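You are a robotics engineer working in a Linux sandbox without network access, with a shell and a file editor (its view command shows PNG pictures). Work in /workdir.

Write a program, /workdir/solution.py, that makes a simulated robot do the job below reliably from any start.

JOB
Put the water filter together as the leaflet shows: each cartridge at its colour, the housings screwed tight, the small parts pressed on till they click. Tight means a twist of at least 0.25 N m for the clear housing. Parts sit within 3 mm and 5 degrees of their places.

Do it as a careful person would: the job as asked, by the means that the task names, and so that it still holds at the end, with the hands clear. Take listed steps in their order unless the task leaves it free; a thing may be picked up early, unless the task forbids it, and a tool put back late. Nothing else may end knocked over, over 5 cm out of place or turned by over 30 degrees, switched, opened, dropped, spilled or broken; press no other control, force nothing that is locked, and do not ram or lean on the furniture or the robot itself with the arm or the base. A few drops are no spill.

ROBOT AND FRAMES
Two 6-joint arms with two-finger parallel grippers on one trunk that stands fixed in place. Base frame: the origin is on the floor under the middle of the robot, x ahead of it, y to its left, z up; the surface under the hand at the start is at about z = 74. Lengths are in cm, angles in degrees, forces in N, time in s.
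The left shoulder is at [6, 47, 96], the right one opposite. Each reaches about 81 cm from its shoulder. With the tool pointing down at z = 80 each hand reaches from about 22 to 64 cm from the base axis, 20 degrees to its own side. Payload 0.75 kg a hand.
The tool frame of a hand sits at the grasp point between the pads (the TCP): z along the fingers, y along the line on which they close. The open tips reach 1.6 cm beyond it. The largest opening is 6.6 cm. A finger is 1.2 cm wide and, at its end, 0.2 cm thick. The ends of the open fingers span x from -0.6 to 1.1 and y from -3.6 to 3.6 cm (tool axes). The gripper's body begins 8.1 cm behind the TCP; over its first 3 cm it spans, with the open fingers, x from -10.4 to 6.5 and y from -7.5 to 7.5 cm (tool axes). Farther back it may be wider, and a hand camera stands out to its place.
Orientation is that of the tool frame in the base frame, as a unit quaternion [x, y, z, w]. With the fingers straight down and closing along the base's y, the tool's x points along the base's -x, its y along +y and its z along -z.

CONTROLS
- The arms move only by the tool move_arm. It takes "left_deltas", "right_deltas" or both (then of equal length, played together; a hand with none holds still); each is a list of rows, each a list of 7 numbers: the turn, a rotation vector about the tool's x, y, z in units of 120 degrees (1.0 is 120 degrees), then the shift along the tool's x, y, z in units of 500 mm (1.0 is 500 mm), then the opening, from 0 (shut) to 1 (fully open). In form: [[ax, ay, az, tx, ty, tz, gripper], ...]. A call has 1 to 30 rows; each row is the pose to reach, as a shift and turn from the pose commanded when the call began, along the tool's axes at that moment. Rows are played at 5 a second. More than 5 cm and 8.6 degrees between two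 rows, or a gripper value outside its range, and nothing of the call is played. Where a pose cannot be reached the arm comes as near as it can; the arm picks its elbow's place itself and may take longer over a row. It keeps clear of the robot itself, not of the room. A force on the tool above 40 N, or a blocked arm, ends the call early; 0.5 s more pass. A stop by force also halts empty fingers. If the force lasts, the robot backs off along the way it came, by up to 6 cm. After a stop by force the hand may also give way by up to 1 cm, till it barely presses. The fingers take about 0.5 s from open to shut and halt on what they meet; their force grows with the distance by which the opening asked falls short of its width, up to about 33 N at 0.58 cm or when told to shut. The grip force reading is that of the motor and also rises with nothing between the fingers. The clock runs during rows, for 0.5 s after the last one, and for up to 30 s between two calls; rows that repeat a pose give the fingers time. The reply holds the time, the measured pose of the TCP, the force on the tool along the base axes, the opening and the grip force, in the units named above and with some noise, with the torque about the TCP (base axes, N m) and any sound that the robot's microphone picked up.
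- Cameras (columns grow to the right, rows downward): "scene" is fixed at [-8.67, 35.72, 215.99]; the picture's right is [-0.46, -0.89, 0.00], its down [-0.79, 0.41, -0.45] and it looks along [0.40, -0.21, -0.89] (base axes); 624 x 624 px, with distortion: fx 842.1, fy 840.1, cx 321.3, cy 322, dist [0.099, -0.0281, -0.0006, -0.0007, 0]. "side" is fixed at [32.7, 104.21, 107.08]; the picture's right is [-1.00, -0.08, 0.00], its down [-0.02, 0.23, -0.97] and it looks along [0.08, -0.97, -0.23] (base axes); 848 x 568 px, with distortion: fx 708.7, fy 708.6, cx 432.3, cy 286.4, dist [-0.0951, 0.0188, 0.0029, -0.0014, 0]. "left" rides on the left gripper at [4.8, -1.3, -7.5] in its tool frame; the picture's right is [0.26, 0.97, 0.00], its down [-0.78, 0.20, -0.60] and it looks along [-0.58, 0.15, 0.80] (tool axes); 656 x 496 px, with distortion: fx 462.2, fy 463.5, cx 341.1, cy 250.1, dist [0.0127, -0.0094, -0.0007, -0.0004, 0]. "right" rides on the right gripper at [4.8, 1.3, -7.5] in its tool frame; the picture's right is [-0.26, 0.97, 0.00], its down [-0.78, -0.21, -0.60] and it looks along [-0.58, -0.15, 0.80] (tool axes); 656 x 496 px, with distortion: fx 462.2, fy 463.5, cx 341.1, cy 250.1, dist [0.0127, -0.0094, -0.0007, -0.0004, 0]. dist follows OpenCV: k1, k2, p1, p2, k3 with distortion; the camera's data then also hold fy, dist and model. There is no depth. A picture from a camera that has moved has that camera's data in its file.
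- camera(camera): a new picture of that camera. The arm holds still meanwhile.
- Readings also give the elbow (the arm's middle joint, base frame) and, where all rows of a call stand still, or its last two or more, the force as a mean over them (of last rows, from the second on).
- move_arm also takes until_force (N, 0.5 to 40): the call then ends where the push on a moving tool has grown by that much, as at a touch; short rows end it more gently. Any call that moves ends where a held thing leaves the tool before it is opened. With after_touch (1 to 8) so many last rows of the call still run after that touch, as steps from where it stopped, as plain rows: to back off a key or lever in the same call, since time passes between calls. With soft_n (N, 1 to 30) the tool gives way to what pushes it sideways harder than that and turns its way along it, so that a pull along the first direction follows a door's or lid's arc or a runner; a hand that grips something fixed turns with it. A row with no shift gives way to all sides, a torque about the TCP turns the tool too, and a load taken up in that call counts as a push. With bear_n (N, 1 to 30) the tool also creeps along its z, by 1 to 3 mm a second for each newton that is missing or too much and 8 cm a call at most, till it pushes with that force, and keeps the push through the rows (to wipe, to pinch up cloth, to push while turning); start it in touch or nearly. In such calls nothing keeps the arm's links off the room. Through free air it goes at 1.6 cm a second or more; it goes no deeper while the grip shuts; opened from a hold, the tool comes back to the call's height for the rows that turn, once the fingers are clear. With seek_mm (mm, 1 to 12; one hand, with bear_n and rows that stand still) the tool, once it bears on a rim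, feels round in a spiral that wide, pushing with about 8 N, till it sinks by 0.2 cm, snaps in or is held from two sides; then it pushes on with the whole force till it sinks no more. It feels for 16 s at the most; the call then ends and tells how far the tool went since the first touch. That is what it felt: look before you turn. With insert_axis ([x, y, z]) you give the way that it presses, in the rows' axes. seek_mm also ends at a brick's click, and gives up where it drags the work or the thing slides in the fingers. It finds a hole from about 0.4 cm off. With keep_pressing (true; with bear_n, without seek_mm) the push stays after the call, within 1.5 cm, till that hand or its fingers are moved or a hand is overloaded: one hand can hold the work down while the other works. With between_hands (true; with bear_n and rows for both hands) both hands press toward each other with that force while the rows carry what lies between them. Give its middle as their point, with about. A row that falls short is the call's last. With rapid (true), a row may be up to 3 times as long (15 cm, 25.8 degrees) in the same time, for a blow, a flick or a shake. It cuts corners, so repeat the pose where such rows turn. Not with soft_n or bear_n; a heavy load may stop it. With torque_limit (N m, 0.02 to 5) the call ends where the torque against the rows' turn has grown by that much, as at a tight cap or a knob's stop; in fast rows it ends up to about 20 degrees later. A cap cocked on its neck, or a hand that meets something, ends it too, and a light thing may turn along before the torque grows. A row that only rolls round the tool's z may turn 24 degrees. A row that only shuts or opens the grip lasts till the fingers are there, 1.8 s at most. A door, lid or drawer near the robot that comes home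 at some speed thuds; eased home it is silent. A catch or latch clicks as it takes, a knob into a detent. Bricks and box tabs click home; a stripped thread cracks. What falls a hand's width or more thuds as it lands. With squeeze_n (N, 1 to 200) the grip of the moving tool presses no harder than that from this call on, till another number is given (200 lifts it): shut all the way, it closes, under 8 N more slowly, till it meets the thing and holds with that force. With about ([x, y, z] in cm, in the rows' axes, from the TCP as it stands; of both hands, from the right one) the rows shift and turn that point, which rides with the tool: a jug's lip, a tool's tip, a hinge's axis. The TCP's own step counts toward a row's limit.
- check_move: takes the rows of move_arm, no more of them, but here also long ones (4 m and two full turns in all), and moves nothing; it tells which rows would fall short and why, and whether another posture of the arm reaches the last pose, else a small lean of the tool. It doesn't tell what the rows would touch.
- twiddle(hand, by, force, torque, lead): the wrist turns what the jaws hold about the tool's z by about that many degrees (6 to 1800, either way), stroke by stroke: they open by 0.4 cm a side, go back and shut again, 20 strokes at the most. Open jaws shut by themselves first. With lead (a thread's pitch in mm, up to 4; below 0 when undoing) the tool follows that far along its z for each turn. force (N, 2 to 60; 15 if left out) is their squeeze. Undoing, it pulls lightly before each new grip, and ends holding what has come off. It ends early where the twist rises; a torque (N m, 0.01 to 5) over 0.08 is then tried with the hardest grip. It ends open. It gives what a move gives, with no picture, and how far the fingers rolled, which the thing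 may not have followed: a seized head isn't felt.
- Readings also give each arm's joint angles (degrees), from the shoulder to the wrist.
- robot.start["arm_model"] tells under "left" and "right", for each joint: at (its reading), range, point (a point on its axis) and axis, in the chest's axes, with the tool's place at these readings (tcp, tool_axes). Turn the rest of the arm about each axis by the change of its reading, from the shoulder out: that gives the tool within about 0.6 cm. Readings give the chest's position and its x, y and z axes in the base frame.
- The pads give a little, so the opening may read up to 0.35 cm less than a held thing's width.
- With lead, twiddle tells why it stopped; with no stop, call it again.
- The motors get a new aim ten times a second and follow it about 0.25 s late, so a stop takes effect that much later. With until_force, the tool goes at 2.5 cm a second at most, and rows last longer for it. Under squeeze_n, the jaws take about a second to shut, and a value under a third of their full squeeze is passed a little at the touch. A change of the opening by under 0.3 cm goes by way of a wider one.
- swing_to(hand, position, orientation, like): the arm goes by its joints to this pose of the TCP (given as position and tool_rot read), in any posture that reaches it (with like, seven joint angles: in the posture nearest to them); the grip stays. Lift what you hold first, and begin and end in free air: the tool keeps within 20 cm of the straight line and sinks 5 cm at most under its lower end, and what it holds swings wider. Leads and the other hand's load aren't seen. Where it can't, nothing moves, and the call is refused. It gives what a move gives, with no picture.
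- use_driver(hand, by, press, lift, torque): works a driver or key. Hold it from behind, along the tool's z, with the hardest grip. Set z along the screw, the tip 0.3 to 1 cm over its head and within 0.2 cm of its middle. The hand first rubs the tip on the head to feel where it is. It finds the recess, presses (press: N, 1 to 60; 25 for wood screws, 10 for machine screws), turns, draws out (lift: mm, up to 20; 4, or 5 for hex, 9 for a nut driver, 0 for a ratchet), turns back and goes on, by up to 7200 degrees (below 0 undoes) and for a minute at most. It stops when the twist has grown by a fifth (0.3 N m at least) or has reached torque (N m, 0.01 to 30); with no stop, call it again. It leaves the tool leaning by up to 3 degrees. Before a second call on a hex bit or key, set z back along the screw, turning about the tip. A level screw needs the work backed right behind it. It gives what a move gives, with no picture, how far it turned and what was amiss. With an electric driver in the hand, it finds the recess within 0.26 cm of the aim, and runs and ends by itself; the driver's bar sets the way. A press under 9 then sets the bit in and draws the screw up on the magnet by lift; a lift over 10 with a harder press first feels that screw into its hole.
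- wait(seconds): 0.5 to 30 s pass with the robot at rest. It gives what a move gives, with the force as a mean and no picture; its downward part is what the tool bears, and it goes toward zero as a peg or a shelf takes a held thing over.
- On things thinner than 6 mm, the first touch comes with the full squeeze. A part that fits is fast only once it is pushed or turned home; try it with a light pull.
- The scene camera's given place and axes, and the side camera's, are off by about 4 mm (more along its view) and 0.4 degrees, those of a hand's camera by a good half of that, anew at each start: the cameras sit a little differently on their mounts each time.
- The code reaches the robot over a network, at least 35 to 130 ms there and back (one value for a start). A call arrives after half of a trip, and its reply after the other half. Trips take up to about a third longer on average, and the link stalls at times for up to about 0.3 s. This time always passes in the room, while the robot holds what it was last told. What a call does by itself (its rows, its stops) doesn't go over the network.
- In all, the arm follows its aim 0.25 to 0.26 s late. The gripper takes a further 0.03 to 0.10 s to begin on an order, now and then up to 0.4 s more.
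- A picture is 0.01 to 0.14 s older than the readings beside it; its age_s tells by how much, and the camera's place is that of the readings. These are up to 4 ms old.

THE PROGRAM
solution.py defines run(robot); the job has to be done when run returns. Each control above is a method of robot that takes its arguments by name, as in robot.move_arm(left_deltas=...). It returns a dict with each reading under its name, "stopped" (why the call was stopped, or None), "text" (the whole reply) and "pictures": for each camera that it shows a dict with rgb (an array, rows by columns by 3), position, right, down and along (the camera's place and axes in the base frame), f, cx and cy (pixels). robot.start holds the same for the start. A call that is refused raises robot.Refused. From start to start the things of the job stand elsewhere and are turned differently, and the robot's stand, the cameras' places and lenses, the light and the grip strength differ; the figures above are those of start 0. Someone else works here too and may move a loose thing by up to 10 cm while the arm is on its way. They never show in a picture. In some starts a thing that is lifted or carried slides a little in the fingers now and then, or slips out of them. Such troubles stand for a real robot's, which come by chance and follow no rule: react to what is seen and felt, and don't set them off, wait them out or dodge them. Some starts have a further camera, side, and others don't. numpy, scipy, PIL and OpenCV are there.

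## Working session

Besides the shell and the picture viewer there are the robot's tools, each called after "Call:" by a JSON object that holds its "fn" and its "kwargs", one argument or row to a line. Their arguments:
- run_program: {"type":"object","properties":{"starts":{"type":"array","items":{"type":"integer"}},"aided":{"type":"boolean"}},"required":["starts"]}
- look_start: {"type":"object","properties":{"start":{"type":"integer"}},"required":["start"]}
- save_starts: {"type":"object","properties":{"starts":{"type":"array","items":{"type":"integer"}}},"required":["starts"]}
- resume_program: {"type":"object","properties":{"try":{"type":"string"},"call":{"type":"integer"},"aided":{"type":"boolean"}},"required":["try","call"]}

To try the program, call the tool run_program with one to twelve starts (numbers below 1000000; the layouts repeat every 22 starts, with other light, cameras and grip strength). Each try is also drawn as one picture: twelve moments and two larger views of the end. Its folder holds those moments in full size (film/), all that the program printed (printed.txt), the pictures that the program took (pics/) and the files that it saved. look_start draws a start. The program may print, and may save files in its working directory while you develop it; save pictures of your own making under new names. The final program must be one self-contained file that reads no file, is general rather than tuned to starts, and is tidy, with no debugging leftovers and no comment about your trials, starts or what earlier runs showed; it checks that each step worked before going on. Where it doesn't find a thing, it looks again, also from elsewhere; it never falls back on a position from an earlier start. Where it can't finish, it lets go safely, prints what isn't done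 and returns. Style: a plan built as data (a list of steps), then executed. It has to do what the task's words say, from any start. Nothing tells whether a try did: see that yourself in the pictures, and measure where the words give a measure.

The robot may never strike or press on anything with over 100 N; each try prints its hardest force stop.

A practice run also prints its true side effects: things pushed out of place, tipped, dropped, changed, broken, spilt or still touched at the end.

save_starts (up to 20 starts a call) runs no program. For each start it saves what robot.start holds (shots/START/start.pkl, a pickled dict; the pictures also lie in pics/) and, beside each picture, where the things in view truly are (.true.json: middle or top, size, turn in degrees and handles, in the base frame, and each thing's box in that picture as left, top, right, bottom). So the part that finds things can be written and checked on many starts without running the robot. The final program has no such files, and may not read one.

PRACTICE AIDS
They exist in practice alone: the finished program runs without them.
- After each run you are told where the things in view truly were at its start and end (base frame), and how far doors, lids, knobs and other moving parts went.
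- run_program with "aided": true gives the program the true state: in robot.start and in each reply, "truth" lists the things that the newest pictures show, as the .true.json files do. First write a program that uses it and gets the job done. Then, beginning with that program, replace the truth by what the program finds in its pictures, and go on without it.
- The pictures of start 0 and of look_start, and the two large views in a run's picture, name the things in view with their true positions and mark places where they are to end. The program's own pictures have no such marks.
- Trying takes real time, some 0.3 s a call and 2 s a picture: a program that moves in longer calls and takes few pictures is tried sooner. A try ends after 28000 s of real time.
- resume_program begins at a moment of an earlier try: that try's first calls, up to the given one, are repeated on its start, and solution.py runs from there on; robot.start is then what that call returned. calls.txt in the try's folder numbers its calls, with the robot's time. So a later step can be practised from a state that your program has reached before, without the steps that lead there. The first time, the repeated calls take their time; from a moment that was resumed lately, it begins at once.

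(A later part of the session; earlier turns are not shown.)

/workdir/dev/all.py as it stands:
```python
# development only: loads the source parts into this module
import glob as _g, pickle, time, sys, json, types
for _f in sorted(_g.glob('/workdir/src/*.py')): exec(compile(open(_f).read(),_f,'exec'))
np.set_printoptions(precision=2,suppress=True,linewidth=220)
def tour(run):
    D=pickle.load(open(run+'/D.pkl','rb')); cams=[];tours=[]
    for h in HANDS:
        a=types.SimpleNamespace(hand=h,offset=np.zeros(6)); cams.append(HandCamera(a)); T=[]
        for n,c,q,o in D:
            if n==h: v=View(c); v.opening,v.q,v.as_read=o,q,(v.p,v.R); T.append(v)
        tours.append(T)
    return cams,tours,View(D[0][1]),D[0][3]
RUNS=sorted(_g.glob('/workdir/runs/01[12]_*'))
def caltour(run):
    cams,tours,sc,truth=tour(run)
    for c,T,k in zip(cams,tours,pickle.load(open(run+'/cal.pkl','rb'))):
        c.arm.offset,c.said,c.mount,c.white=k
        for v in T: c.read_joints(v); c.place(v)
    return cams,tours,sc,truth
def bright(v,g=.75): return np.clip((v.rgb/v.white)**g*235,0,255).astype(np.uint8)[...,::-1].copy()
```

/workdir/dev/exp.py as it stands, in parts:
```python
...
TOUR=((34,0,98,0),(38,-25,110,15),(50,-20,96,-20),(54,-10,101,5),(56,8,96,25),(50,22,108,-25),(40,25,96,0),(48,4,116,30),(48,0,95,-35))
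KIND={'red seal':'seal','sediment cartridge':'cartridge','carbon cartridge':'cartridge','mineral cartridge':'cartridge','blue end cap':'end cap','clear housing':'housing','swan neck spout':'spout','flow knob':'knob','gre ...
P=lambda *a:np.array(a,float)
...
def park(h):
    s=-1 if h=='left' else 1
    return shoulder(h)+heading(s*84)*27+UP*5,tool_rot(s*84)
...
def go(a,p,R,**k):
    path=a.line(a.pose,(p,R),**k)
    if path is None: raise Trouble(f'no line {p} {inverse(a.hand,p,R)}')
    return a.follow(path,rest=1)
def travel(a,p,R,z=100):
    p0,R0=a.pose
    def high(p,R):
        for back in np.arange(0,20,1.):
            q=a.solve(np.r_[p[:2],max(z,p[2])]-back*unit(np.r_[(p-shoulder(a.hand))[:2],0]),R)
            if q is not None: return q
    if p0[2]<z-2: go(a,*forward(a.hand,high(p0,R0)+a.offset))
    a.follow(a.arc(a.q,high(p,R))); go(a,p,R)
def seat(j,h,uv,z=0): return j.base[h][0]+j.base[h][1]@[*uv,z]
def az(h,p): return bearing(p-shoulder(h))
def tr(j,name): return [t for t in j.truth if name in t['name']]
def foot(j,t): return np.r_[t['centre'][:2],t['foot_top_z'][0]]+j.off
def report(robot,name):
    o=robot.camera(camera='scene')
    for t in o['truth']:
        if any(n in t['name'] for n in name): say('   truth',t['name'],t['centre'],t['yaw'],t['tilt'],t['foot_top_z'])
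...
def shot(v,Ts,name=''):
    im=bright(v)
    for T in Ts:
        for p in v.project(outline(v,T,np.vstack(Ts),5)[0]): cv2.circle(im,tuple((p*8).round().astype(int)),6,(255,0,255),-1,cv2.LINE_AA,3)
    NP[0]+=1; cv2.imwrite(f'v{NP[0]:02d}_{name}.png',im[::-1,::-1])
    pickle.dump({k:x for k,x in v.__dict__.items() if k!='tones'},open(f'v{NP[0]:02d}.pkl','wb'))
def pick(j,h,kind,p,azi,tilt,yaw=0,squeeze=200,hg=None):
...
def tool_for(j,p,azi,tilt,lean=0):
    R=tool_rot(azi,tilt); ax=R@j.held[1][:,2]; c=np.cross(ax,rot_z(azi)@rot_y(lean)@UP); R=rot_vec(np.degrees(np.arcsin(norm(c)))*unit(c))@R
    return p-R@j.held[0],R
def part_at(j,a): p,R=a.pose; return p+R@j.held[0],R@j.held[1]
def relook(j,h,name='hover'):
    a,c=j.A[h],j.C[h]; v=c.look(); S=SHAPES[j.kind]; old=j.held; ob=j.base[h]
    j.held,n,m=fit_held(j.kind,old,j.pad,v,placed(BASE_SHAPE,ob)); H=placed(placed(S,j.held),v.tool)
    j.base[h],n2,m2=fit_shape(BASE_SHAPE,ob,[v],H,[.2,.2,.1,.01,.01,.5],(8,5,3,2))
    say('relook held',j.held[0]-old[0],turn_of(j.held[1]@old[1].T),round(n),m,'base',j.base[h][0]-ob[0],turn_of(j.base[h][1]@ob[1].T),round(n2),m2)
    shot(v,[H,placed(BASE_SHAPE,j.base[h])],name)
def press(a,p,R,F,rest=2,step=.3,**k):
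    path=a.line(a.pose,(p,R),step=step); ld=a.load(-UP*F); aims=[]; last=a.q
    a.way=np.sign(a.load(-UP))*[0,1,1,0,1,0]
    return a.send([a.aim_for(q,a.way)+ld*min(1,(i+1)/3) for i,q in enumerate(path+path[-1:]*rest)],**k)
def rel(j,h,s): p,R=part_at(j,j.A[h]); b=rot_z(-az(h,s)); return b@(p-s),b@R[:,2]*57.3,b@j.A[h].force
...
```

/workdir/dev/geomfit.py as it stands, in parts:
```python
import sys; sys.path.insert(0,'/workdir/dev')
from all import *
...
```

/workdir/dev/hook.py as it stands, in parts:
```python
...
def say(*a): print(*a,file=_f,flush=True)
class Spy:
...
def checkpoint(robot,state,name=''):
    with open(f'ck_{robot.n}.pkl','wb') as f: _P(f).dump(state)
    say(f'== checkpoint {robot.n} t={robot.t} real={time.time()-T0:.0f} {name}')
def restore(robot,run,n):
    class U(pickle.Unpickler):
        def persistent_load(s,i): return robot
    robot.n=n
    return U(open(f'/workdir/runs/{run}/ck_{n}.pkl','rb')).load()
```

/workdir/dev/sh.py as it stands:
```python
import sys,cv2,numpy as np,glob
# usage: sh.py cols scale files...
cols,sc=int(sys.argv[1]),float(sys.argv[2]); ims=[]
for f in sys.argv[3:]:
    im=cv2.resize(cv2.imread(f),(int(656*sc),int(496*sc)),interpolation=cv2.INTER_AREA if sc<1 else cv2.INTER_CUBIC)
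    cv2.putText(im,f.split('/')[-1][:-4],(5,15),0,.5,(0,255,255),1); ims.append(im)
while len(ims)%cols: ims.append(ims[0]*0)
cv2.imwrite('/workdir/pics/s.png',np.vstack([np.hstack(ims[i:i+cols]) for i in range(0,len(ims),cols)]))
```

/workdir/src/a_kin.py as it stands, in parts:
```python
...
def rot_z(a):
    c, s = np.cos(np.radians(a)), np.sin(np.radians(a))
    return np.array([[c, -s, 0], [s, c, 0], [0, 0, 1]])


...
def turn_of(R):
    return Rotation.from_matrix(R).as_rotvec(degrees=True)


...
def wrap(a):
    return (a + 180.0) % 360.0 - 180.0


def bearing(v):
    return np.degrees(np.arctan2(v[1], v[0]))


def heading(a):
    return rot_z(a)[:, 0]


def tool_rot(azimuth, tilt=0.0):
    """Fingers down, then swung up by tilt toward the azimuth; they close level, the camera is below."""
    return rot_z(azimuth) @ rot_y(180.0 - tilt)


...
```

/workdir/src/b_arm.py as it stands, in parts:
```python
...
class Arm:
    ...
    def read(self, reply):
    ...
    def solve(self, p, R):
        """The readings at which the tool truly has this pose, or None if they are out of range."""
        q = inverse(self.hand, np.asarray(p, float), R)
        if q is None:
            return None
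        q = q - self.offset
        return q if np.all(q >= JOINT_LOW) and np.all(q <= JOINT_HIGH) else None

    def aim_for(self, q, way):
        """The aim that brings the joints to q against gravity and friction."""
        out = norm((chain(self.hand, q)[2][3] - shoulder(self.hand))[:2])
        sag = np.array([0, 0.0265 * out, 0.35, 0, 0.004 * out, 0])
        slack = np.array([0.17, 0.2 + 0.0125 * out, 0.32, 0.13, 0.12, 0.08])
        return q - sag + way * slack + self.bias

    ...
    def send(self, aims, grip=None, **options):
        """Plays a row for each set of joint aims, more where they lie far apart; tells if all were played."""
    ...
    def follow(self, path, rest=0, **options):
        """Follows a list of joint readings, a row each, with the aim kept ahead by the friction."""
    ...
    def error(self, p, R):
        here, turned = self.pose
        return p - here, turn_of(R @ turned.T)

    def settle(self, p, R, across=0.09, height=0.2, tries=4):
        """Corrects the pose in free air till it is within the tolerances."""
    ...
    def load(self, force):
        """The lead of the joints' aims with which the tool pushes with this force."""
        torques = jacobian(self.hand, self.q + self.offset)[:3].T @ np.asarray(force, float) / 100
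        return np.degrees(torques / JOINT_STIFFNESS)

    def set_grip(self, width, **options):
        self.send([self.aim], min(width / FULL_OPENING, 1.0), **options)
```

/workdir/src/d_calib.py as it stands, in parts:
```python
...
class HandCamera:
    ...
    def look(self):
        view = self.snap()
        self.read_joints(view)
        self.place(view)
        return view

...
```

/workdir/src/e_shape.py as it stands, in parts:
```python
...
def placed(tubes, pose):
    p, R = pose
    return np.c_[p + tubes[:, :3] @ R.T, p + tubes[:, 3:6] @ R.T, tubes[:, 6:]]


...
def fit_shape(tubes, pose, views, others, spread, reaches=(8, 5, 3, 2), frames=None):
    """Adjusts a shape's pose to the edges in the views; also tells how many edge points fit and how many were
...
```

View /workdir/pics/s.png

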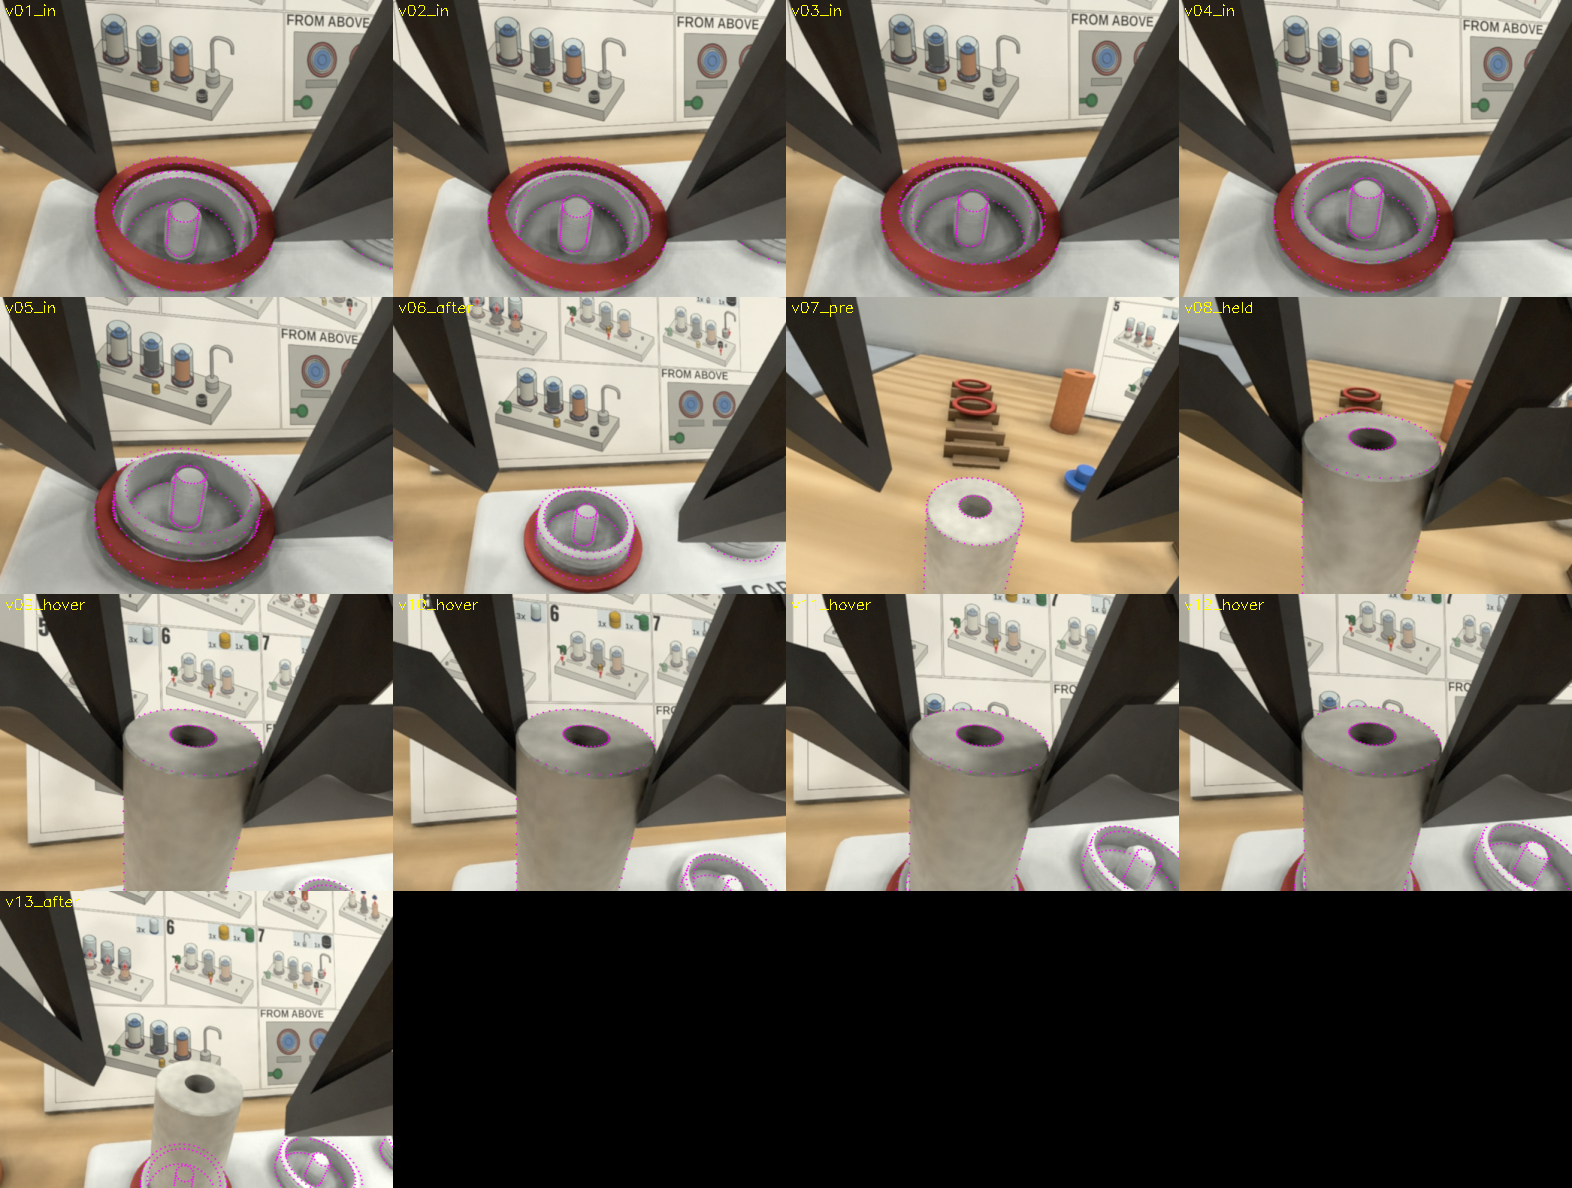

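```bash
cd /workdir; python3 - <<'E'
s=open('dev/exp.py').read()
s=s.replace("j.base[h],n2,m2=fit_shape(BASE_SHAPE,ob,[v],H,[.2,.2,.1,.01,.01,.5],(8,5,3,2))","nb,n2,m2=fit_shape(BASE_SHAPE,ob,[v],H,[.2,.2,.02,.01,.01,.2],(8,5,3,2))")
s=s.replace("'base',j.base[h][0]-ob[0],turn_of(j.base[h][1]@ob[1].T)","'base',nb[0]-ob[0],turn_of(nb[1]@ob[1].T)")
open('dev/exp.py','w').write(s)
E
cat > solution.py <<'E'
import sys; sys.path.insert(0,'/workdir/dev')
from exp import *
def run(robot):
    robot=Spy(robot); j=restore(robot,'017_start4',110); h='left'; a=j.A[h]
    j.base=restore(robot,'013_start4',37).base; robot.n=110
    s0=seat(j,h,SOCKETS[0],0); A=az(h,s0); d=heading(A); V=[]
    for k in (-25,25):
        R=tool_rot(A+k,20); go(a,s0+UP*12-R[:,2]*2,R); V.append(j.C[h].look())
    pose,n,m=fit_shape(SHAPES['cartridge'],(s0,np.eye(3)),V,NOTHING,[.3,.3,.3,.01,.01,.01],(12,8,5,3,2)); say('cart',pose[0]-s0,n,m)
    j.top=pose[0]+UP*7.8; s=lambda z:j.top+UP*(z-.85)
    def at(x,z,lean=0): return tool_for(j,s(z)+d*x,A,25,lean)
    t=tr(j,'end cap')[1]; pick(j,h,'end cap',foot(j,t),-10,25)
    travel(a,*at(0,3),z=96); relook(j,h)
    go(a,*at(0,1.3,0),step=.5); a.settle(*at(0,1.3,0),.05,.15); relook(j,h); checkpoint(robot,j,'cap hover')
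    for z in (.7,.3,0):
        go(a,*at(0,z,0),step=.25); say(z,*rel(j,h,s(0)))
    relook(j,h)
    for F in (3,6,10,15,20):
        press(a,*at(0,0,0),F); say(F,*rel(j,h,s(0)))
    relook(j,h); a.follow([a.q]); a.set_grip(6.6); go(a,a.pose[0]+UP*4-d*3,a.pose[1]); shot(j.C[h].look(),[placed(BASE_SHAPE,j.base[h])],'after')
    report(robot,['cap','sedi','base']); travel(a,*park(h)); checkpoint(robot,j,'cap 1')
    # housing over to the left hand
    t=tr(j,'housing')[1]; p=foot(j,t); pick(j,h,'housing',p,az(h,p),25)
    s=lambda z:j.top+UP*(z-7.8)
    travel(a,*at(0,11),z=99); relook(j,h)
    for z in (9,6,3):
        go(a,*at(0,z,0),step=.8); say(z,*rel(j,h,s(0)))
    relook(j,h); checkpoint(robot,j,'housing hover')
E
```

```text
(no output)
```

Call:
{"fn": "resume_program", "kwargs": {
  "try": "017_start4",
  "call": 110,
  "aided": true
}}

```text
start 4: the program ran to its end; ended at 192 s after 67 calls; force stops 0; side effects: filter bowl1 is still touched; filter bowl1 does not stay where it was left; picture: runs/018_start4/film.png
truly, at the start (base frame, cm): filter base middle [56.7, 8.8, 76.7], turned -90.0 degrees; red seal middle [53.1, 44.0, 75.8], turned 106.0 degrees; sediment cartridge middle [35.6, 40.6, 77.9], turned -68.0 degrees; blue end cap middle [28.2, 1.9, 75.1], turned 3.0 degrees; red seal middle [61.8, 46.5, 75.8], turned 106.0 degrees; carbon cartridge middle [37.8, 28.4, 77.9], turned 161.0 degrees; blue end cap middle [50.3, 32.9, 75.1], turned 22.0 degrees; red seal middle [70.4, 48.9, 75.8], turned 106.0 degrees; mineral cartridge middle [64.2, 33.9, 77.9], turned 169.0 degrees; blue end cap middle [36.4, 15.0, 75.1], turned -70.0 degrees; clear housing middle [46.6, -18.9, 78.8], turned -73.0 degrees; clear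 housing middle [44.6, -4.4, 78.8], turned -93.0 degrees; clear housing middle [66.9, -18.9, 78.8], turned 70.0 degrees; swan neck spout middle [34.0, -13.9, 81.8], turned -127.0 degrees; flow knob middle [31.7, -30.9, 75.2], turned -169.0 degrees; green inlet elbow middle [58.3, -21.7, 75.5], turned 41.0 degrees
truly, at the end (base frame, cm): filter base middle [56.7, 8.8, 76.7], turned -90.0 degrees; red seal middle [59.3, 20.8, 77.8], turned 53.0 degrees; sediment cartridge middle [59.3, 20.8, 81.5], turned -96.0 degrees; blue end cap middle [28.2, 1.9, 75.1], turned 3.0 degrees; red seal middle [61.8, 46.5, 75.8], turned 106.0 degrees; carbon cartridge middle [37.8, 28.4, 77.9], turned 161.0 degrees; blue end cap middle [59.3, 20.8, 85.7], turned 6.0 degrees; red seal middle [70.4, 48.9, 75.8], turned 106.0 degrees; mineral cartridge middle [64.2, 33.9, 77.9], turned 169.0 degrees; blue end cap middle [36.4, 15.0, 75.1], turned -70.0 degrees; clear housing middle [46.6, -18.9, 78.8], turned -73.0 degrees; clear housing middle [59.4, 20.7, 85.5], turned -67.0 degrees; clear housing middle [66.9, -18.9, 78.8], turned 70.0 degrees; swan neck spout middle [34.0, -13.9, 81.8], turned -127.0 degrees; flow knob middle [31.7, -30.9, 75.2], turned -169.0 degrees; green inlet elbow middle [58.3, -21.7, 75.5], turned 41.0 degrees
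```

```bash
cd /workdir/runs/; d=$(ls | tail -1); echo $d; cat $d/log.txt; cat $d/printed.txt | tail; cd $d; python3 /workdir/dev/sh.py 4 .6 v*.png
```

```text
018_start4
cart [-0.04  0.05 -0.09] 93.4086 109
fit1 [-0.05  0.05 -0.  ] 5.0 9
fit2 [ 0.    0.12 -0.17] 90.1123 123
err [ 0.1  -0.14  0.13] [-0.27 -0.05 -0.37]
err [-0.    0.02  0.1 ] [ 0.04 -0.17  0.28]
opening 1.66 [-1.5  0.7  1.4] [-0.22  0.02 -0.03] [0.09 0.35 0.09]
held [1.25 0.   2.76] [-0.11  0.    0.04] [ 0.05 -0.43 -0.03] 63.588696 93 1.66
relook held [-0.06  0.01  0.06] [-0.08 -1.98  0.03] 63 94 base [-0.09  0.14 -0.  ] [-0.    0.    0.03] 17 25
relook held [-0.02  0.    0.01] [-0.07 -0.74  0.02] 59 93 base [ 0.01  0.06 -0.  ] [-0.    0.    0.05] 36 77
== checkpoint 137 t=148.7 real=99 cap hover
0.7 [ 0.03 -0.    0.65] [ 0.06 -0.02 57.3 ] [-5.5   0.28  0.  ]
0.3 [ 0.11 -0.06  0.28] [-0.27  0.08 57.3 ] [1.03 0.4  1.8 ]
0 [ 0.15 -0.03  0.1 ] [-0.28  0.04 57.3 ] [-2.55 -0.04  3.4 ]
relook held [ 0.07 -0.01 -0.06] [ 0.04  2.28 -0.02] 54 95 base [0.01 0.02 0.  ] [-0.  0. -0.] 40 102
3 [ 0.15 -0.04  0.04] [ 0.13  0.03 57.3 ] [ 0.36 -0.72 11.8 ]
6 [ 0.12 -0.06  0.03] [ 0.12 -0.   57.3 ] [ 2.59 -0.28 13.1 ]
10 [ 0.11 -0.04  0.05] [ 0.13 -0.01 57.3 ] [ 5.99  0.07 15.1 ]
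15 [-0.13 -0.    0.07] [ 0.54 -0.07 57.3 ] [ 6.13  0.03 21.1 ]
20 [-0.19  0.01  0.06] [ 0.71  0.   57.3 ] [ 6.08  0.79 26.5 ]
relook held [-0.17  0.01  0.05] [ 0.06 -5.06 -0.03] 55 90 base [0.04 0.07 0.  ] [-0.    0.    0.01] 42 107
   truth filter base [56.7, 8.8, 76.7] -90.0 0 [74.0, 79.4]
   truth sediment cartridge [59.3, 20.8, 81.5] -96.0 0 [77.6, 85.4]
   truth blue end cap [28.2, 1.9, 75.1] 3.0 0 [74.0, 76.3]
   truth blue end cap [59.3, 20.8, 85.7] 6.0 0 [84.6, 86.9]
   truth blue end cap [36.4, 15.0, 75.1] -70.0 0 [74.0, 76.3]
== checkpoint 155 t=167.8 real=128 cap 1
fit1 [-0.26  0.31 -0.03] 23.999958 46
fit2 [-0.2   0.23 -0.15] 48.14775 161
err [ 0.03 -0.05  0.36] [-0.01 -0.15 -0.3 ]
err [-0.07  0.05  0.08] [ 0.12 -0.05 -0.31]
opening 5.5 [ 1.6 -3.1 -0.4] [-0.06  0.08  0.  ] [ 0.2 -0.  -0.3]
held [3.34 0.03 8.04] [-0.46  0.03  0.25] [-0.02 -2.82  0.02] 30.208649 78 5.5
relook held [ 0.03  0.05 -0.02] [-0.46  0.73  0.18] 35 81 base [0. 0. 0.] [0. 0. 0.] 0 0
9 [0.13 0.01 8.95] [-0.16  0.24 57.3 ] [ 5.9  -0.42 -0.7 ]
6 [-0.01 -0.05  5.82] [-0.01  0.19 57.3 ] [ 0.67 -0.    1.2 ]
3 [ 0.13 -0.06  3.06] [-0.2  0.1 57.3] [-0.31 -0.27  0.2 ]
relook held [ 0.04  0.04 -0.02] [-0.4   0.12  0.17] 37 80 base [-0.1   0.15 -0.  ] [-0.    0.    0.06] 23 40
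== checkpoint 177 t=192.1 real=161 housing hover
```

View /workdir/pics/s.png

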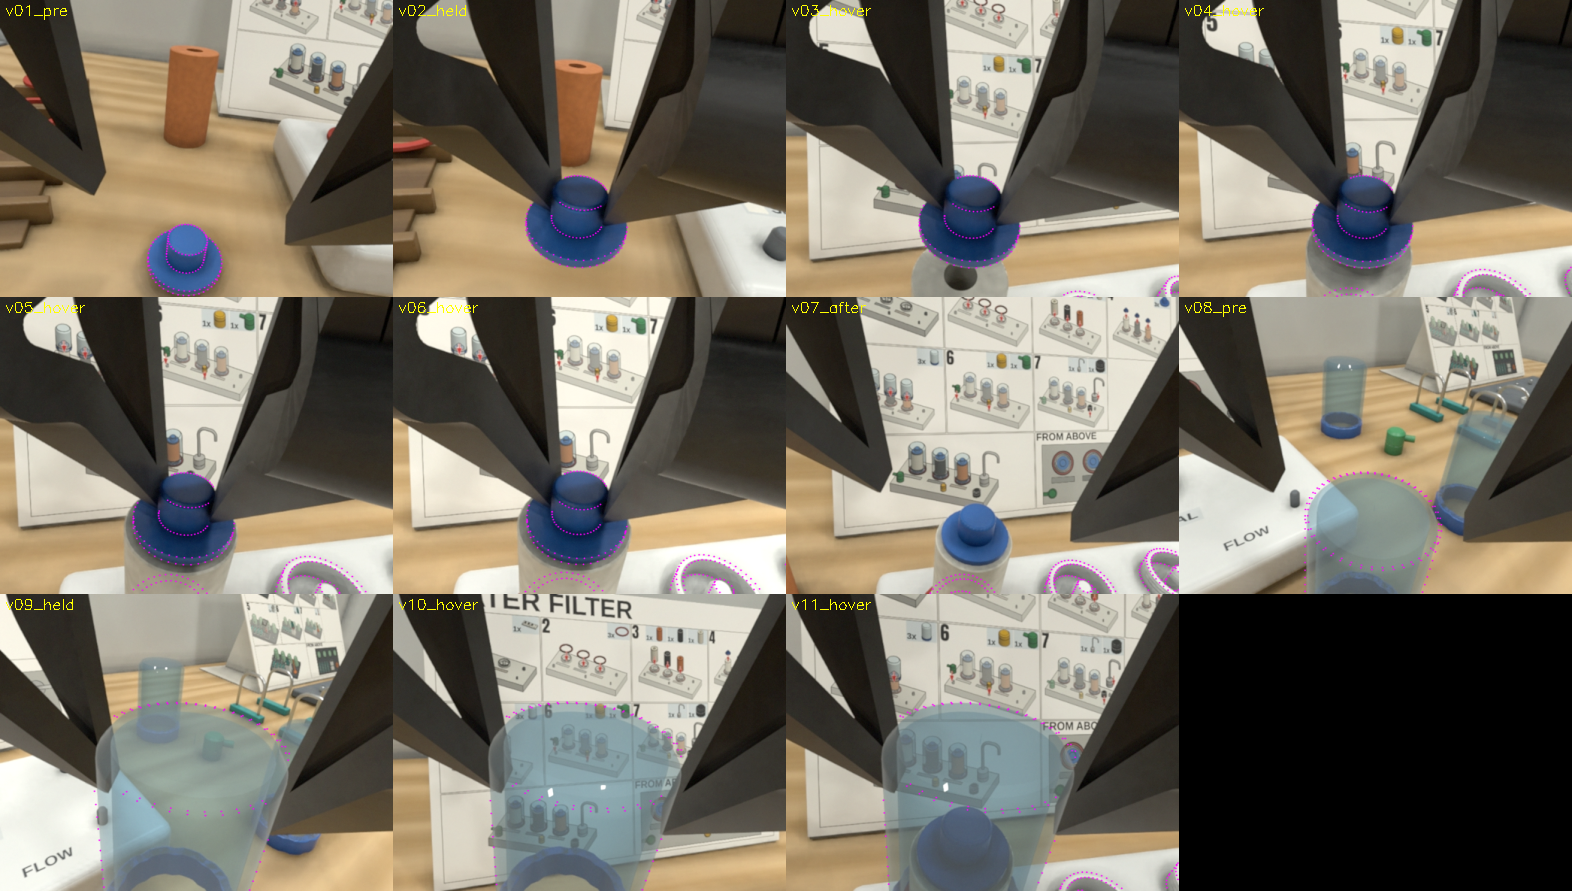

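View /workdir/pics/s.png

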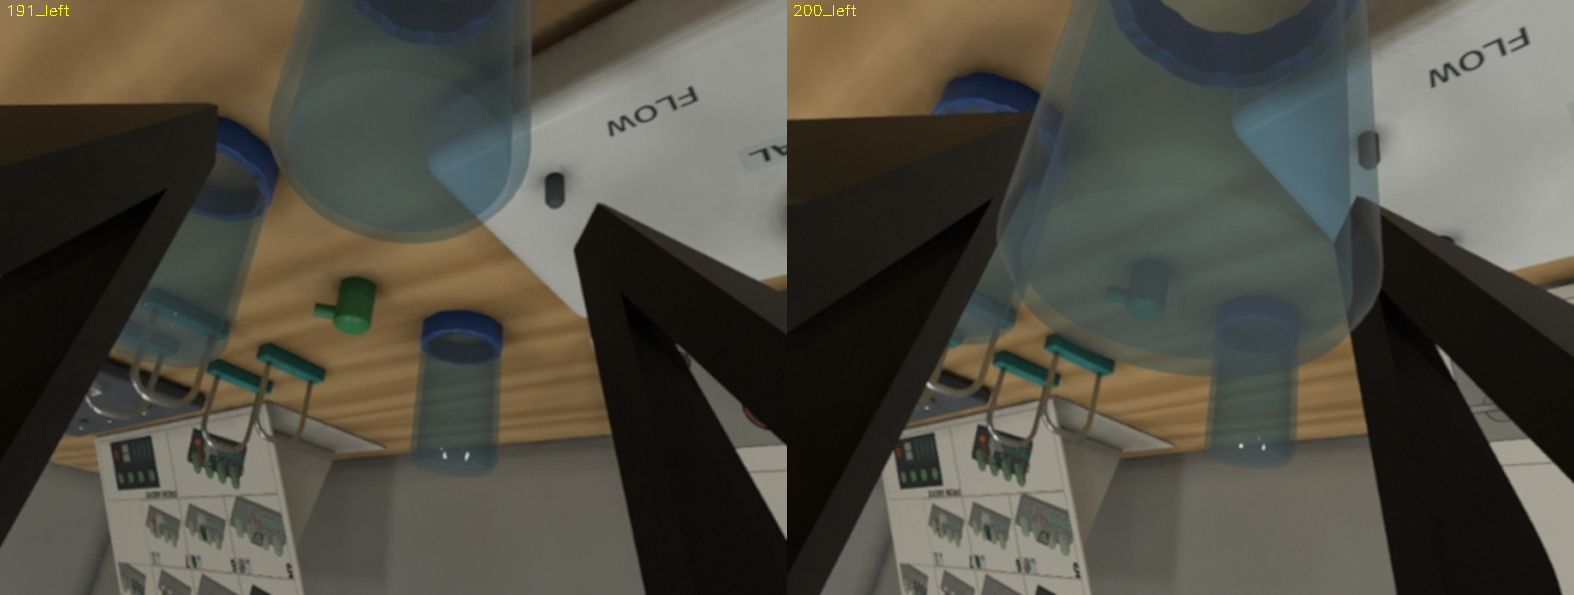

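```bash
cd /workdir; cat > solution.py <<'E'
import sys; sys.path.insert(0,'/workdir/dev')
from exp import *
def run(robot):
    robot=Spy(robot); j=restore(robot,'018_start4',177); h='left'; a=j.A[h]
    s=lambda z:j.top+UP*(z-7.8); A=az(h,s(0)); d=heading(A)
    def at(x,z,lean=0): return tool_for(j,s(z)+d*x,A,25,lean)
    for z in (2,1.5,1.2,.9,.6,.3):
        go(a,*at(0,z,0),step=.25); say(z,*rel(j,h,s(0)))
    report(robot,['hous']); z=part_at(j,a)[0][2]-s(0)[2]
    p0,R0=at(0,z)
    def orbit(ang,dz=0,back=0): c=s(0); return c+rot_z(ang)@(p0-c-R0[:,2]*back)+UP*dz,rot_z(ang)@R0
    def sweep(a0,a1,dz,F,step=6,**k):
        n=int(np.ceil(abs(a1-a0)/step)); path=[a.solve(*orbit(t,dz)) for t in np.linspace(a0,a1,n+1)[1:]]; ld=a.load(-UP*F); aims=[]; last=a.q
        for q in path: a.way=np.clip(.5*a.way+(q-last)/.12,-1,1); aims.append(a.aim_for(q,a.way)+ld); last=q
        return a.send(aims+aims[-1:],**k)
    ang=0; dz=0
    for stroke in range(6):
        for t in np.arange(ang-15,-46,-15):
            ok=sweep(t+15,t,dz,5); p,R=a.pose; dz=p[2]-p0[2]; say(stroke,t,ok,round(wrap(bearing(R[:,1])-bearing(R0[:,1])),1),*rel(j,h,s(0)),a.torque,a.opening)
        report(robot,['hous']); checkpoint(robot,j)
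        a.follow([a.solve(*orbit(-45,dz))]); a.set_grip(6.6); sweep(-45,45,dz,0); say('back',*a.error(*orbit(45,dz)),a.torque); a.set_grip(0); ang=45
E
```

```text
(no output)
```

Call:
{"fn": "resume_program", "kwargs": {
  "try": "018_start4",
  "call": 177,
  "aided": true
}}

```text
start 4: the program ran to its end; ended at 287 s after 70 calls; force stops 0; side effects: filter bowl1 is still touched; picture: runs/019_start4/film.png
truly, at the start (base frame, cm): filter base middle [56.7, 8.8, 76.7], turned -90.0 degrees; red seal middle [53.1, 44.0, 75.8], turned 106.0 degrees; sediment cartridge middle [35.6, 40.6, 77.9], turned -68.0 degrees; blue end cap middle [28.2, 1.9, 75.1], turned 3.0 degrees; red seal middle [61.8, 46.5, 75.8], turned 106.0 degrees; carbon cartridge middle [37.8, 28.4, 77.9], turned 161.0 degrees; blue end cap middle [50.3, 32.9, 75.1], turned 22.0 degrees; red seal middle [70.4, 48.9, 75.8], turned 106.0 degrees; mineral cartridge middle [64.2, 33.9, 77.9], turned 169.0 degrees; blue end cap middle [36.4, 15.0, 75.1], turned -70.0 degrees; clear housing middle [46.6, -18.9, 78.8], turned -73.0 degrees; clear housing middle [44.6, -4.4, 78.8], turned -93.0 degrees; clear housing middle [66.9, -18.9, 78.8], turned 70.0 degrees; swan neck spout middle [34.0, -13.9, 81.8], turned -127.0 degrees; flow knob middle [31.7, -30.9, 75.2], turned -169.0 degrees; green inlet elbow middle [58.3, -21.7, 75.5], turned 41.0 degrees
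truly, at the end (base frame, cm): filter base middle [56.8, 8.7, 76.7], turned -91.0 degrees; red seal middle [59.5, 20.7, 77.8], turned 53.0 degrees; sediment cartridge middle [59.5, 20.7, 81.5], turned -97.0 degrees; blue end cap middle [28.2, 1.9, 75.1], turned 3.0 degrees; red seal middle [61.8, 46.5, 75.8], turned 106.0 degrees; carbon cartridge middle [37.8, 28.4, 77.9], turned 161.0 degrees; blue end cap middle [59.6, 20.7, 85.7], turned 5.0 degrees; red seal middle [70.4, 48.9, 75.8], turned 106.0 degrees; mineral cartridge middle [64.2, 33.9, 77.9], turned 169.0 degrees; blue end cap middle [36.4, 15.0, 75.1], turned -70.0 degrees; clear housing middle [46.6, -18.9, 78.8], turned -73.0 degrees; clear housing middle [59.5, 20.7, 83.3], turned 164.0 degrees; clear housing middle [66.9, -18.9, 78.8], turned 70.0 degrees; swan neck spout middle [34.0, -13.9, 81.8], turned -127.0 degrees; flow knob middle [31.7, -30.9, 75.2], turned -169.0 degrees; green inlet elbow middle [58.3, -21.7, 75.5], turned 41.0 degrees
```

```bash
cd /workdir/runs/; d=$(ls | tail -1); echo $d; grep -v "\-18.9, 78" $d/log.txt; cat $d/printed.txt | tail
```

```text
019_start4
2 [0.1  0.12 1.92] [ 0.06  0.03 57.3 ] [ 1.12 -0.45  0.8 ]
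1.5 [0.23 0.05 1.75] [-0.34  0.06 57.3 ] [ 2.19  0.08 -0.1 ]
1.2 [0.27 0.09 1.39] [-0.27 -0.01 57.3 ] [-0.   -0.22  4.6 ]
0.9 [0.35 0.1  1.38] [-0.48 -0.05 57.3 ] [0.72 0.8  7.2 ]
0.6 [0.69 0.1  1.4 ] [-1.34 -0.17 57.28] [-0.13  0.27 11.8 ]
0.3 [0.87 0.1  1.41] [-1.85 -0.26 57.27] [-0.04  0.31 12.1 ]
   truth clear housing [59.7, 20.6, 83.9] -67.0 5 [78.7, 89.1]
0 -15 True -15.2 [0.05 0.   1.23] [ 0.13 -0.23 57.3 ] [-0.45 -0.45  4.7 ] [ 0.12 -0.24  0.06] 5.44
0 -30 True -30.3 [0.04 0.06 1.21] [-0.01 -0.57 57.3 ] [-2.24 -0.89  6.5 ] [ 0.12 -0.11  0.08] 5.44
0 -45 True -45.6 [0.01 0.03 1.18] [ 0.08 -0.71 57.3 ] [-5.1  -0.74  8.3 ] [ 0.02 -0.29  0.09] 5.44
   truth clear housing [59.3, 20.8, 83.7] -108.0 0 [78.9, 88.6]
== checkpoint 188 t=205.3 real=107 
back [0.1  0.11 0.27] [0.21 0.21 0.12] [-0.06 -0.04  0.  ]
1 30 True 30.1 [-0.12 -0.19  0.89] [ 0.45  1.14 57.29] [ 5.55 -0.15  4.7 ] [0.55 0.14 0.1 ] 5.48
1 15 True 15.5 [-0.15 -0.13  0.87] [ 0.52  0.78 57.29] [5.24 0.92 3.9 ] [0.27 0.05 0.02] 5.48
1 0 True 0.2 [-0.14 -0.02  0.82] [ 0.24  0.16 57.3 ] [3.49 0.62 6.6 ] [0.31 0.13 0.01] 5.47
1 -15 True -14.8 [-0.11  0.02  0.81] [ 0.08  0.05 57.3 ] [-4.38 -0.61  6.4 ] [ 0.07 -0.06  0.03] 5.47
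1 -30 True -30.0 [-0.13  0.08  0.8 ] [ 0.24 -0.17 57.3 ] [-7.16 -0.43  8.5 ] [0.1  0.   0.07] 5.47
1 -45 True -45.1 [-0.18  0.22  0.78] [ 0.69 -0.9  57.29] [-8.64 -2.17 10.5 ] [-0.03 -0.1   0.07] 5.46
   truth clear housing [59.4, 20.8, 83.6] 164.0 0 [78.8, 88.5]
== checkpoint 199 t=220.4 real=131 
back [0.02 0.23 0.18] [ 0.34 -0.15  0.17] [-0.04  0.04 -0.04]
2 30 True 29.7 [-0.03 -0.1   0.59] [ 0.3   0.71 57.29] [ 8.81 -0.21  3.5 ] [0.75 0.15 0.04] 5.48
2 15 True 14.9 [-0.   -0.08  0.56] [ 0.2   0.48 57.3 ] [ 4.6  -0.95  4.4 ] [0.62 0.07 0.07] 5.48
2 0 True 0.1 [-0.   -0.03  0.58] [ 0.05  0.32 57.3 ] [3.45 0.48 6.1 ] [ 0.27 -0.06  0.06] 5.48
2 -15 True -15.3 [-0.02  0.05  0.55] [ 0.07 -0.23 57.3 ] [-1.7   0.05  6.6 ] [ 0.36 -0.29  0.05] 5.45
2 -30 True -30.0 [-0.01  0.07  0.5 ] [-0.08 -0.3  57.3 ] [0.   0.67 7.5 ] [ 0.08 -0.02  0.05] 5.45
2 -45 True -44.1 [-0.02  0.12  0.51] [-0.01 -0.57 57.3 ] [-2.06 -1.25  8.6 ] [-0.05  0.17  0.05] 5.45
   truth clear housing [59.4, 20.7, 83.6] 75.0 0 [78.7, 88.4]
== checkpoint 210 t=235.7 real=157 
back [-0.05  0.17  0.07] [ 0.38 -0.21  0.17] [-0.09 -0.04 -0.01]
3 30 True 30.0 [ 0.03 -0.07  0.41] [ 0.2   0.57 57.3 ] [7.96 0.15 4.3 ] [0.79 0.2  0.05] 5.47
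3 15 True 14.8 [ 0.06 -0.08  0.4 ] [ 0.06  0.46 57.3 ] [7.52 0.83 3.6 ] [0.61 0.03 0.05] 5.47
3 0 True -0.1 [ 0.02 -0.05  0.41] [-0.05  0.29 57.3 ] [ 4.83 -0.51 -0.6 ] [ 0.16 -0.35  0.05] 5.47
3 -15 True -14.6 [ 0.08 -0.    0.38] [-0.13  0.2  57.3 ] [-3.   -0.93  7.  ] [ 0.04 -0.01  0.07] 5.47
3 -30 True -29.3 [0.03 0.04 0.36] [ 0.18 -0.19 57.3 ] [-4.03 -1.55  8.1 ] [-0.06  0.09  0.05] 5.47
3 -45 True -44.9 [0.05 0.13 0.31] [ 0.03 -0.64 57.3 ] [-4.16 -0.17  7.9 ] [-0.19 -0.01  0.06] 5.48
   truth clear housing [59.4, 20.7, 83.5] -16.0 0 [78.6, 88.3]
== checkpoint 221 t=250.6 real=179 
back [-0.03  0.25  0.13] [ 0.3  -0.09  0.03] [-0.07  0.02  0.02]
4 30 True 29.7 [ 0.02 -0.09  0.12] [ 0.31  0.41 57.3 ] [9.03 0.24 2.4 ] [0.81 0.12 0.07] 5.45
4 15 True 14.9 [ 0.01 -0.05  0.1 ] [ 0.35  0.29 57.3 ] [ 6.62 -0.06  3.7 ] [ 0.51 -0.08  0.04] 5.45
4 0 True -0.0 [ 0.02 -0.    0.07] [ 0.03  0.1  57.3 ] [1.97 0.08 2.4 ] [ 0.28 -0.27  0.03] 5.45
4 -15 True -14.7 [0.07 0.02 0.07] [-0.16  0.11 57.3 ] [-3.13 -0.66  8.8 ] [ 0.1  -0.11  0.1 ] 5.45
4 -30 True -29.1 [0.02 0.08 0.07] [-0.01 -0.13 57.3 ] [-2.42 -0.75  6.8 ] [-0.1   0.1   0.04] 5.47
4 -45 True -45.3 [0.06 0.21 0.02] [-0.16 -0.76 57.29] [-5.1  -0.52  8.1 ] [ 0.15 -0.11  0.1 ] 5.45
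   truth clear housing [59.5, 20.7, 83.4] -106.0 0 [78.6, 88.3]
== checkpoint 232 t=265.2 real=206 
back [0.06 0.29 0.1 ] [ 0.19 -0.08  0.14] [-0.06 -0.04 -0.04]
5 30 True 30.3 [-0.01 -0.22 -0.12] [ 0.17  0.96 57.29] [8.77 0.11 2.9 ] [0.61 0.12 0.07] 5.46
5 15 True 15.7 [-0.03 -0.13 -0.16] [ 0.1   0.61 57.3 ] [ 4.51 -0.77  4.1 ] [0.29 0.13 0.07] 5.46
5 0 True 0.3 [-0.05 -0.03 -0.16] [ 0.1   0.43 57.3 ] [2.33 0.48 5.7 ] [ 0.29 -0.09  0.06] 5.46
5 -15 True -14.9 [-0.06  0.06 -0.19] [ 0.2  0.1 57.3] [-3.76 -0.53  8.2 ] [ 0.03 -0.21  0.06] 5.46
5 -30 True -29.5 [-0.06  0.19 -0.22] [ 0.4  -0.33 57.3 ] [-6.62  0.29  8.3 ] [-0.12 -0.01  0.06] 5.46
5 -45 True -44.6 [-0.02  0.25 -0.26] [-0.  -0.5 57.3] [-3.85 -0.79  6.5 ] [-0.17 -0.05  0.05] 5.46
   truth clear housing [59.5, 20.7, 83.3] 164.0 0 [78.5, 88.2]
== checkpoint 243 t=279.9 real=232 
back [-0.02  0.2   0.32] [0.33 0.04 0.05] [-0.07  0.    0.01]
```

```bash
cd /workdir; cat > solution.py <<'E'
import sys; sys.path.insert(0,'/workdir/dev')
from exp import *
def run(robot):
    robot=Spy(robot); j=restore(robot,'019_start4',243); h='left'; a=j.A[h]
    c=j.top+P(.15,-.1,-7.8); A=az(h,c)
    def orbit(ang,z): R=tool_rot(A+ang,25); return c+UP*z-R@j.pad,R
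    def sweep(a0,a1,z,F,step=6,**k):
        n=max(1,int(np.ceil(abs(a1-a0)/step))); path=[a.solve(*orbit(t,z)) for t in np.linspace(a0,a1,n+1)[1:]]; ld=a.load(-UP*F); aims=[]; last=a.q
        for q in path: a.way=np.clip(.5*a.way+(q-last)/.12,-1,1); aims.append(a.aim_for(q,a.way)+ld); last=q
        return a.send(aims+aims[-1:],**k)
    def state(): p,R=a.pose; return round(wrap(bearing(R[:,1])-90-A),1),rot_z(-A)@(p+R@j.pad-c),a.force,a.torque,a.opening
    z=8.6
    for stroke in range(9):
        a.follow([a.q]); a.set_grip(6.6); sweep(state()[0],45,z,0); a.set_grip(0); say('grip',*state())
        for t in (15,-15,-45):
            ok=sweep(t+30,t,z,2,torque_limit=.3); say(stroke,t,ok,*state())
            if not ok: break
        report(robot,['hous']); checkpoint(robot,j)
        if not ok: break
    t=state()[0]
    for k in range(1,9):
        ok=sweep(t-3*k+3,t-3*k,z,2); say(k,ok,*state()); 
        if k%2==0: report(robot,['hous','base'])
E
```

```text
(no output)
```

Call:
{"fn": "resume_program", "kwargs": {
  "try": "019_start4",
  "call": 243,
  "aided": true
}}

```text
start 4: the program ran to its end; ended at 373 s after 68 calls; force stops 0; side effects: filter bowl1 is still touched; picture: runs/020_start4/film.png
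truly, at the start (base frame, cm): filter base middle [56.7, 8.8, 76.7], turned -90.0 degrees; red seal middle [53.1, 44.0, 75.8], turned 106.0 degrees; sediment cartridge middle [35.6, 40.6, 77.9], turned -68.0 degrees; blue end cap middle [28.2, 1.9, 75.1], turned 3.0 degrees; red seal middle [61.8, 46.5, 75.8], turned 106.0 degrees; carbon cartridge middle [37.8, 28.4, 77.9], turned 161.0 degrees; blue end cap middle [50.3, 32.9, 75.1], turned 22.0 degrees; red seal middle [70.4, 48.9, 75.8], turned 106.0 degrees; mineral cartridge middle [64.2, 33.9, 77.9], turned 169.0 degrees; blue end cap middle [36.4, 15.0, 75.1], turned -70.0 degrees; clear housing middle [46.6, -18.9, 78.8], turned -73.0 degrees; clear housing middle [44.6, -4.4, 78.8], turned -93.0 degrees; clear housing middle [66.9, -18.9, 78.8], turned 70.0 degrees; swan neck spout middle [34.0, -13.9, 81.8], turned -127.0 degrees; flow knob middle [31.7, -30.9, 75.2], turned -169.0 degrees; green inlet elbow middle [58.3, -21.7, 75.5], turned 41.0 degrees
truly, at the end (base frame, cm): filter base middle [57.2, 8.6, 76.7], turned -92.0 degrees; red seal middle [60.1, 20.5, 77.8], turned 51.0 degrees; sediment cartridge middle [60.2, 20.5, 81.5], turned -98.0 degrees; blue end cap middle [28.2, 1.9, 75.1], turned 3.0 degrees; red seal middle [61.8, 46.5, 75.8], turned 106.0 degrees; carbon cartridge middle [37.8, 28.4, 77.9], turned 161.0 degrees; blue end cap middle [60.3, 20.5, 85.7], turned 4.0 degrees; red seal middle [70.4, 48.9, 75.8], turned 106.0 degrees; mineral cartridge middle [64.2, 33.9, 77.9], turned 169.0 degrees; blue end cap middle [36.4, 15.0, 75.1], turned -70.0 degrees; clear housing middle [46.6, -18.9, 78.8], turned -73.0 degrees; clear housing middle [60.1, 20.5, 82.8], turned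 -79.0 degrees; clear housing middle [66.9, -18.9, 78.8], turned 70.0 degrees; swan neck spout middle [34.0, -13.9, 81.8], turned -127.0 degrees; flow knob middle [31.7, -30.9, 75.2], turned -169.0 degrees; green inlet elbow middle [58.3, -21.7, 75.5], turned 41.0 degrees
```

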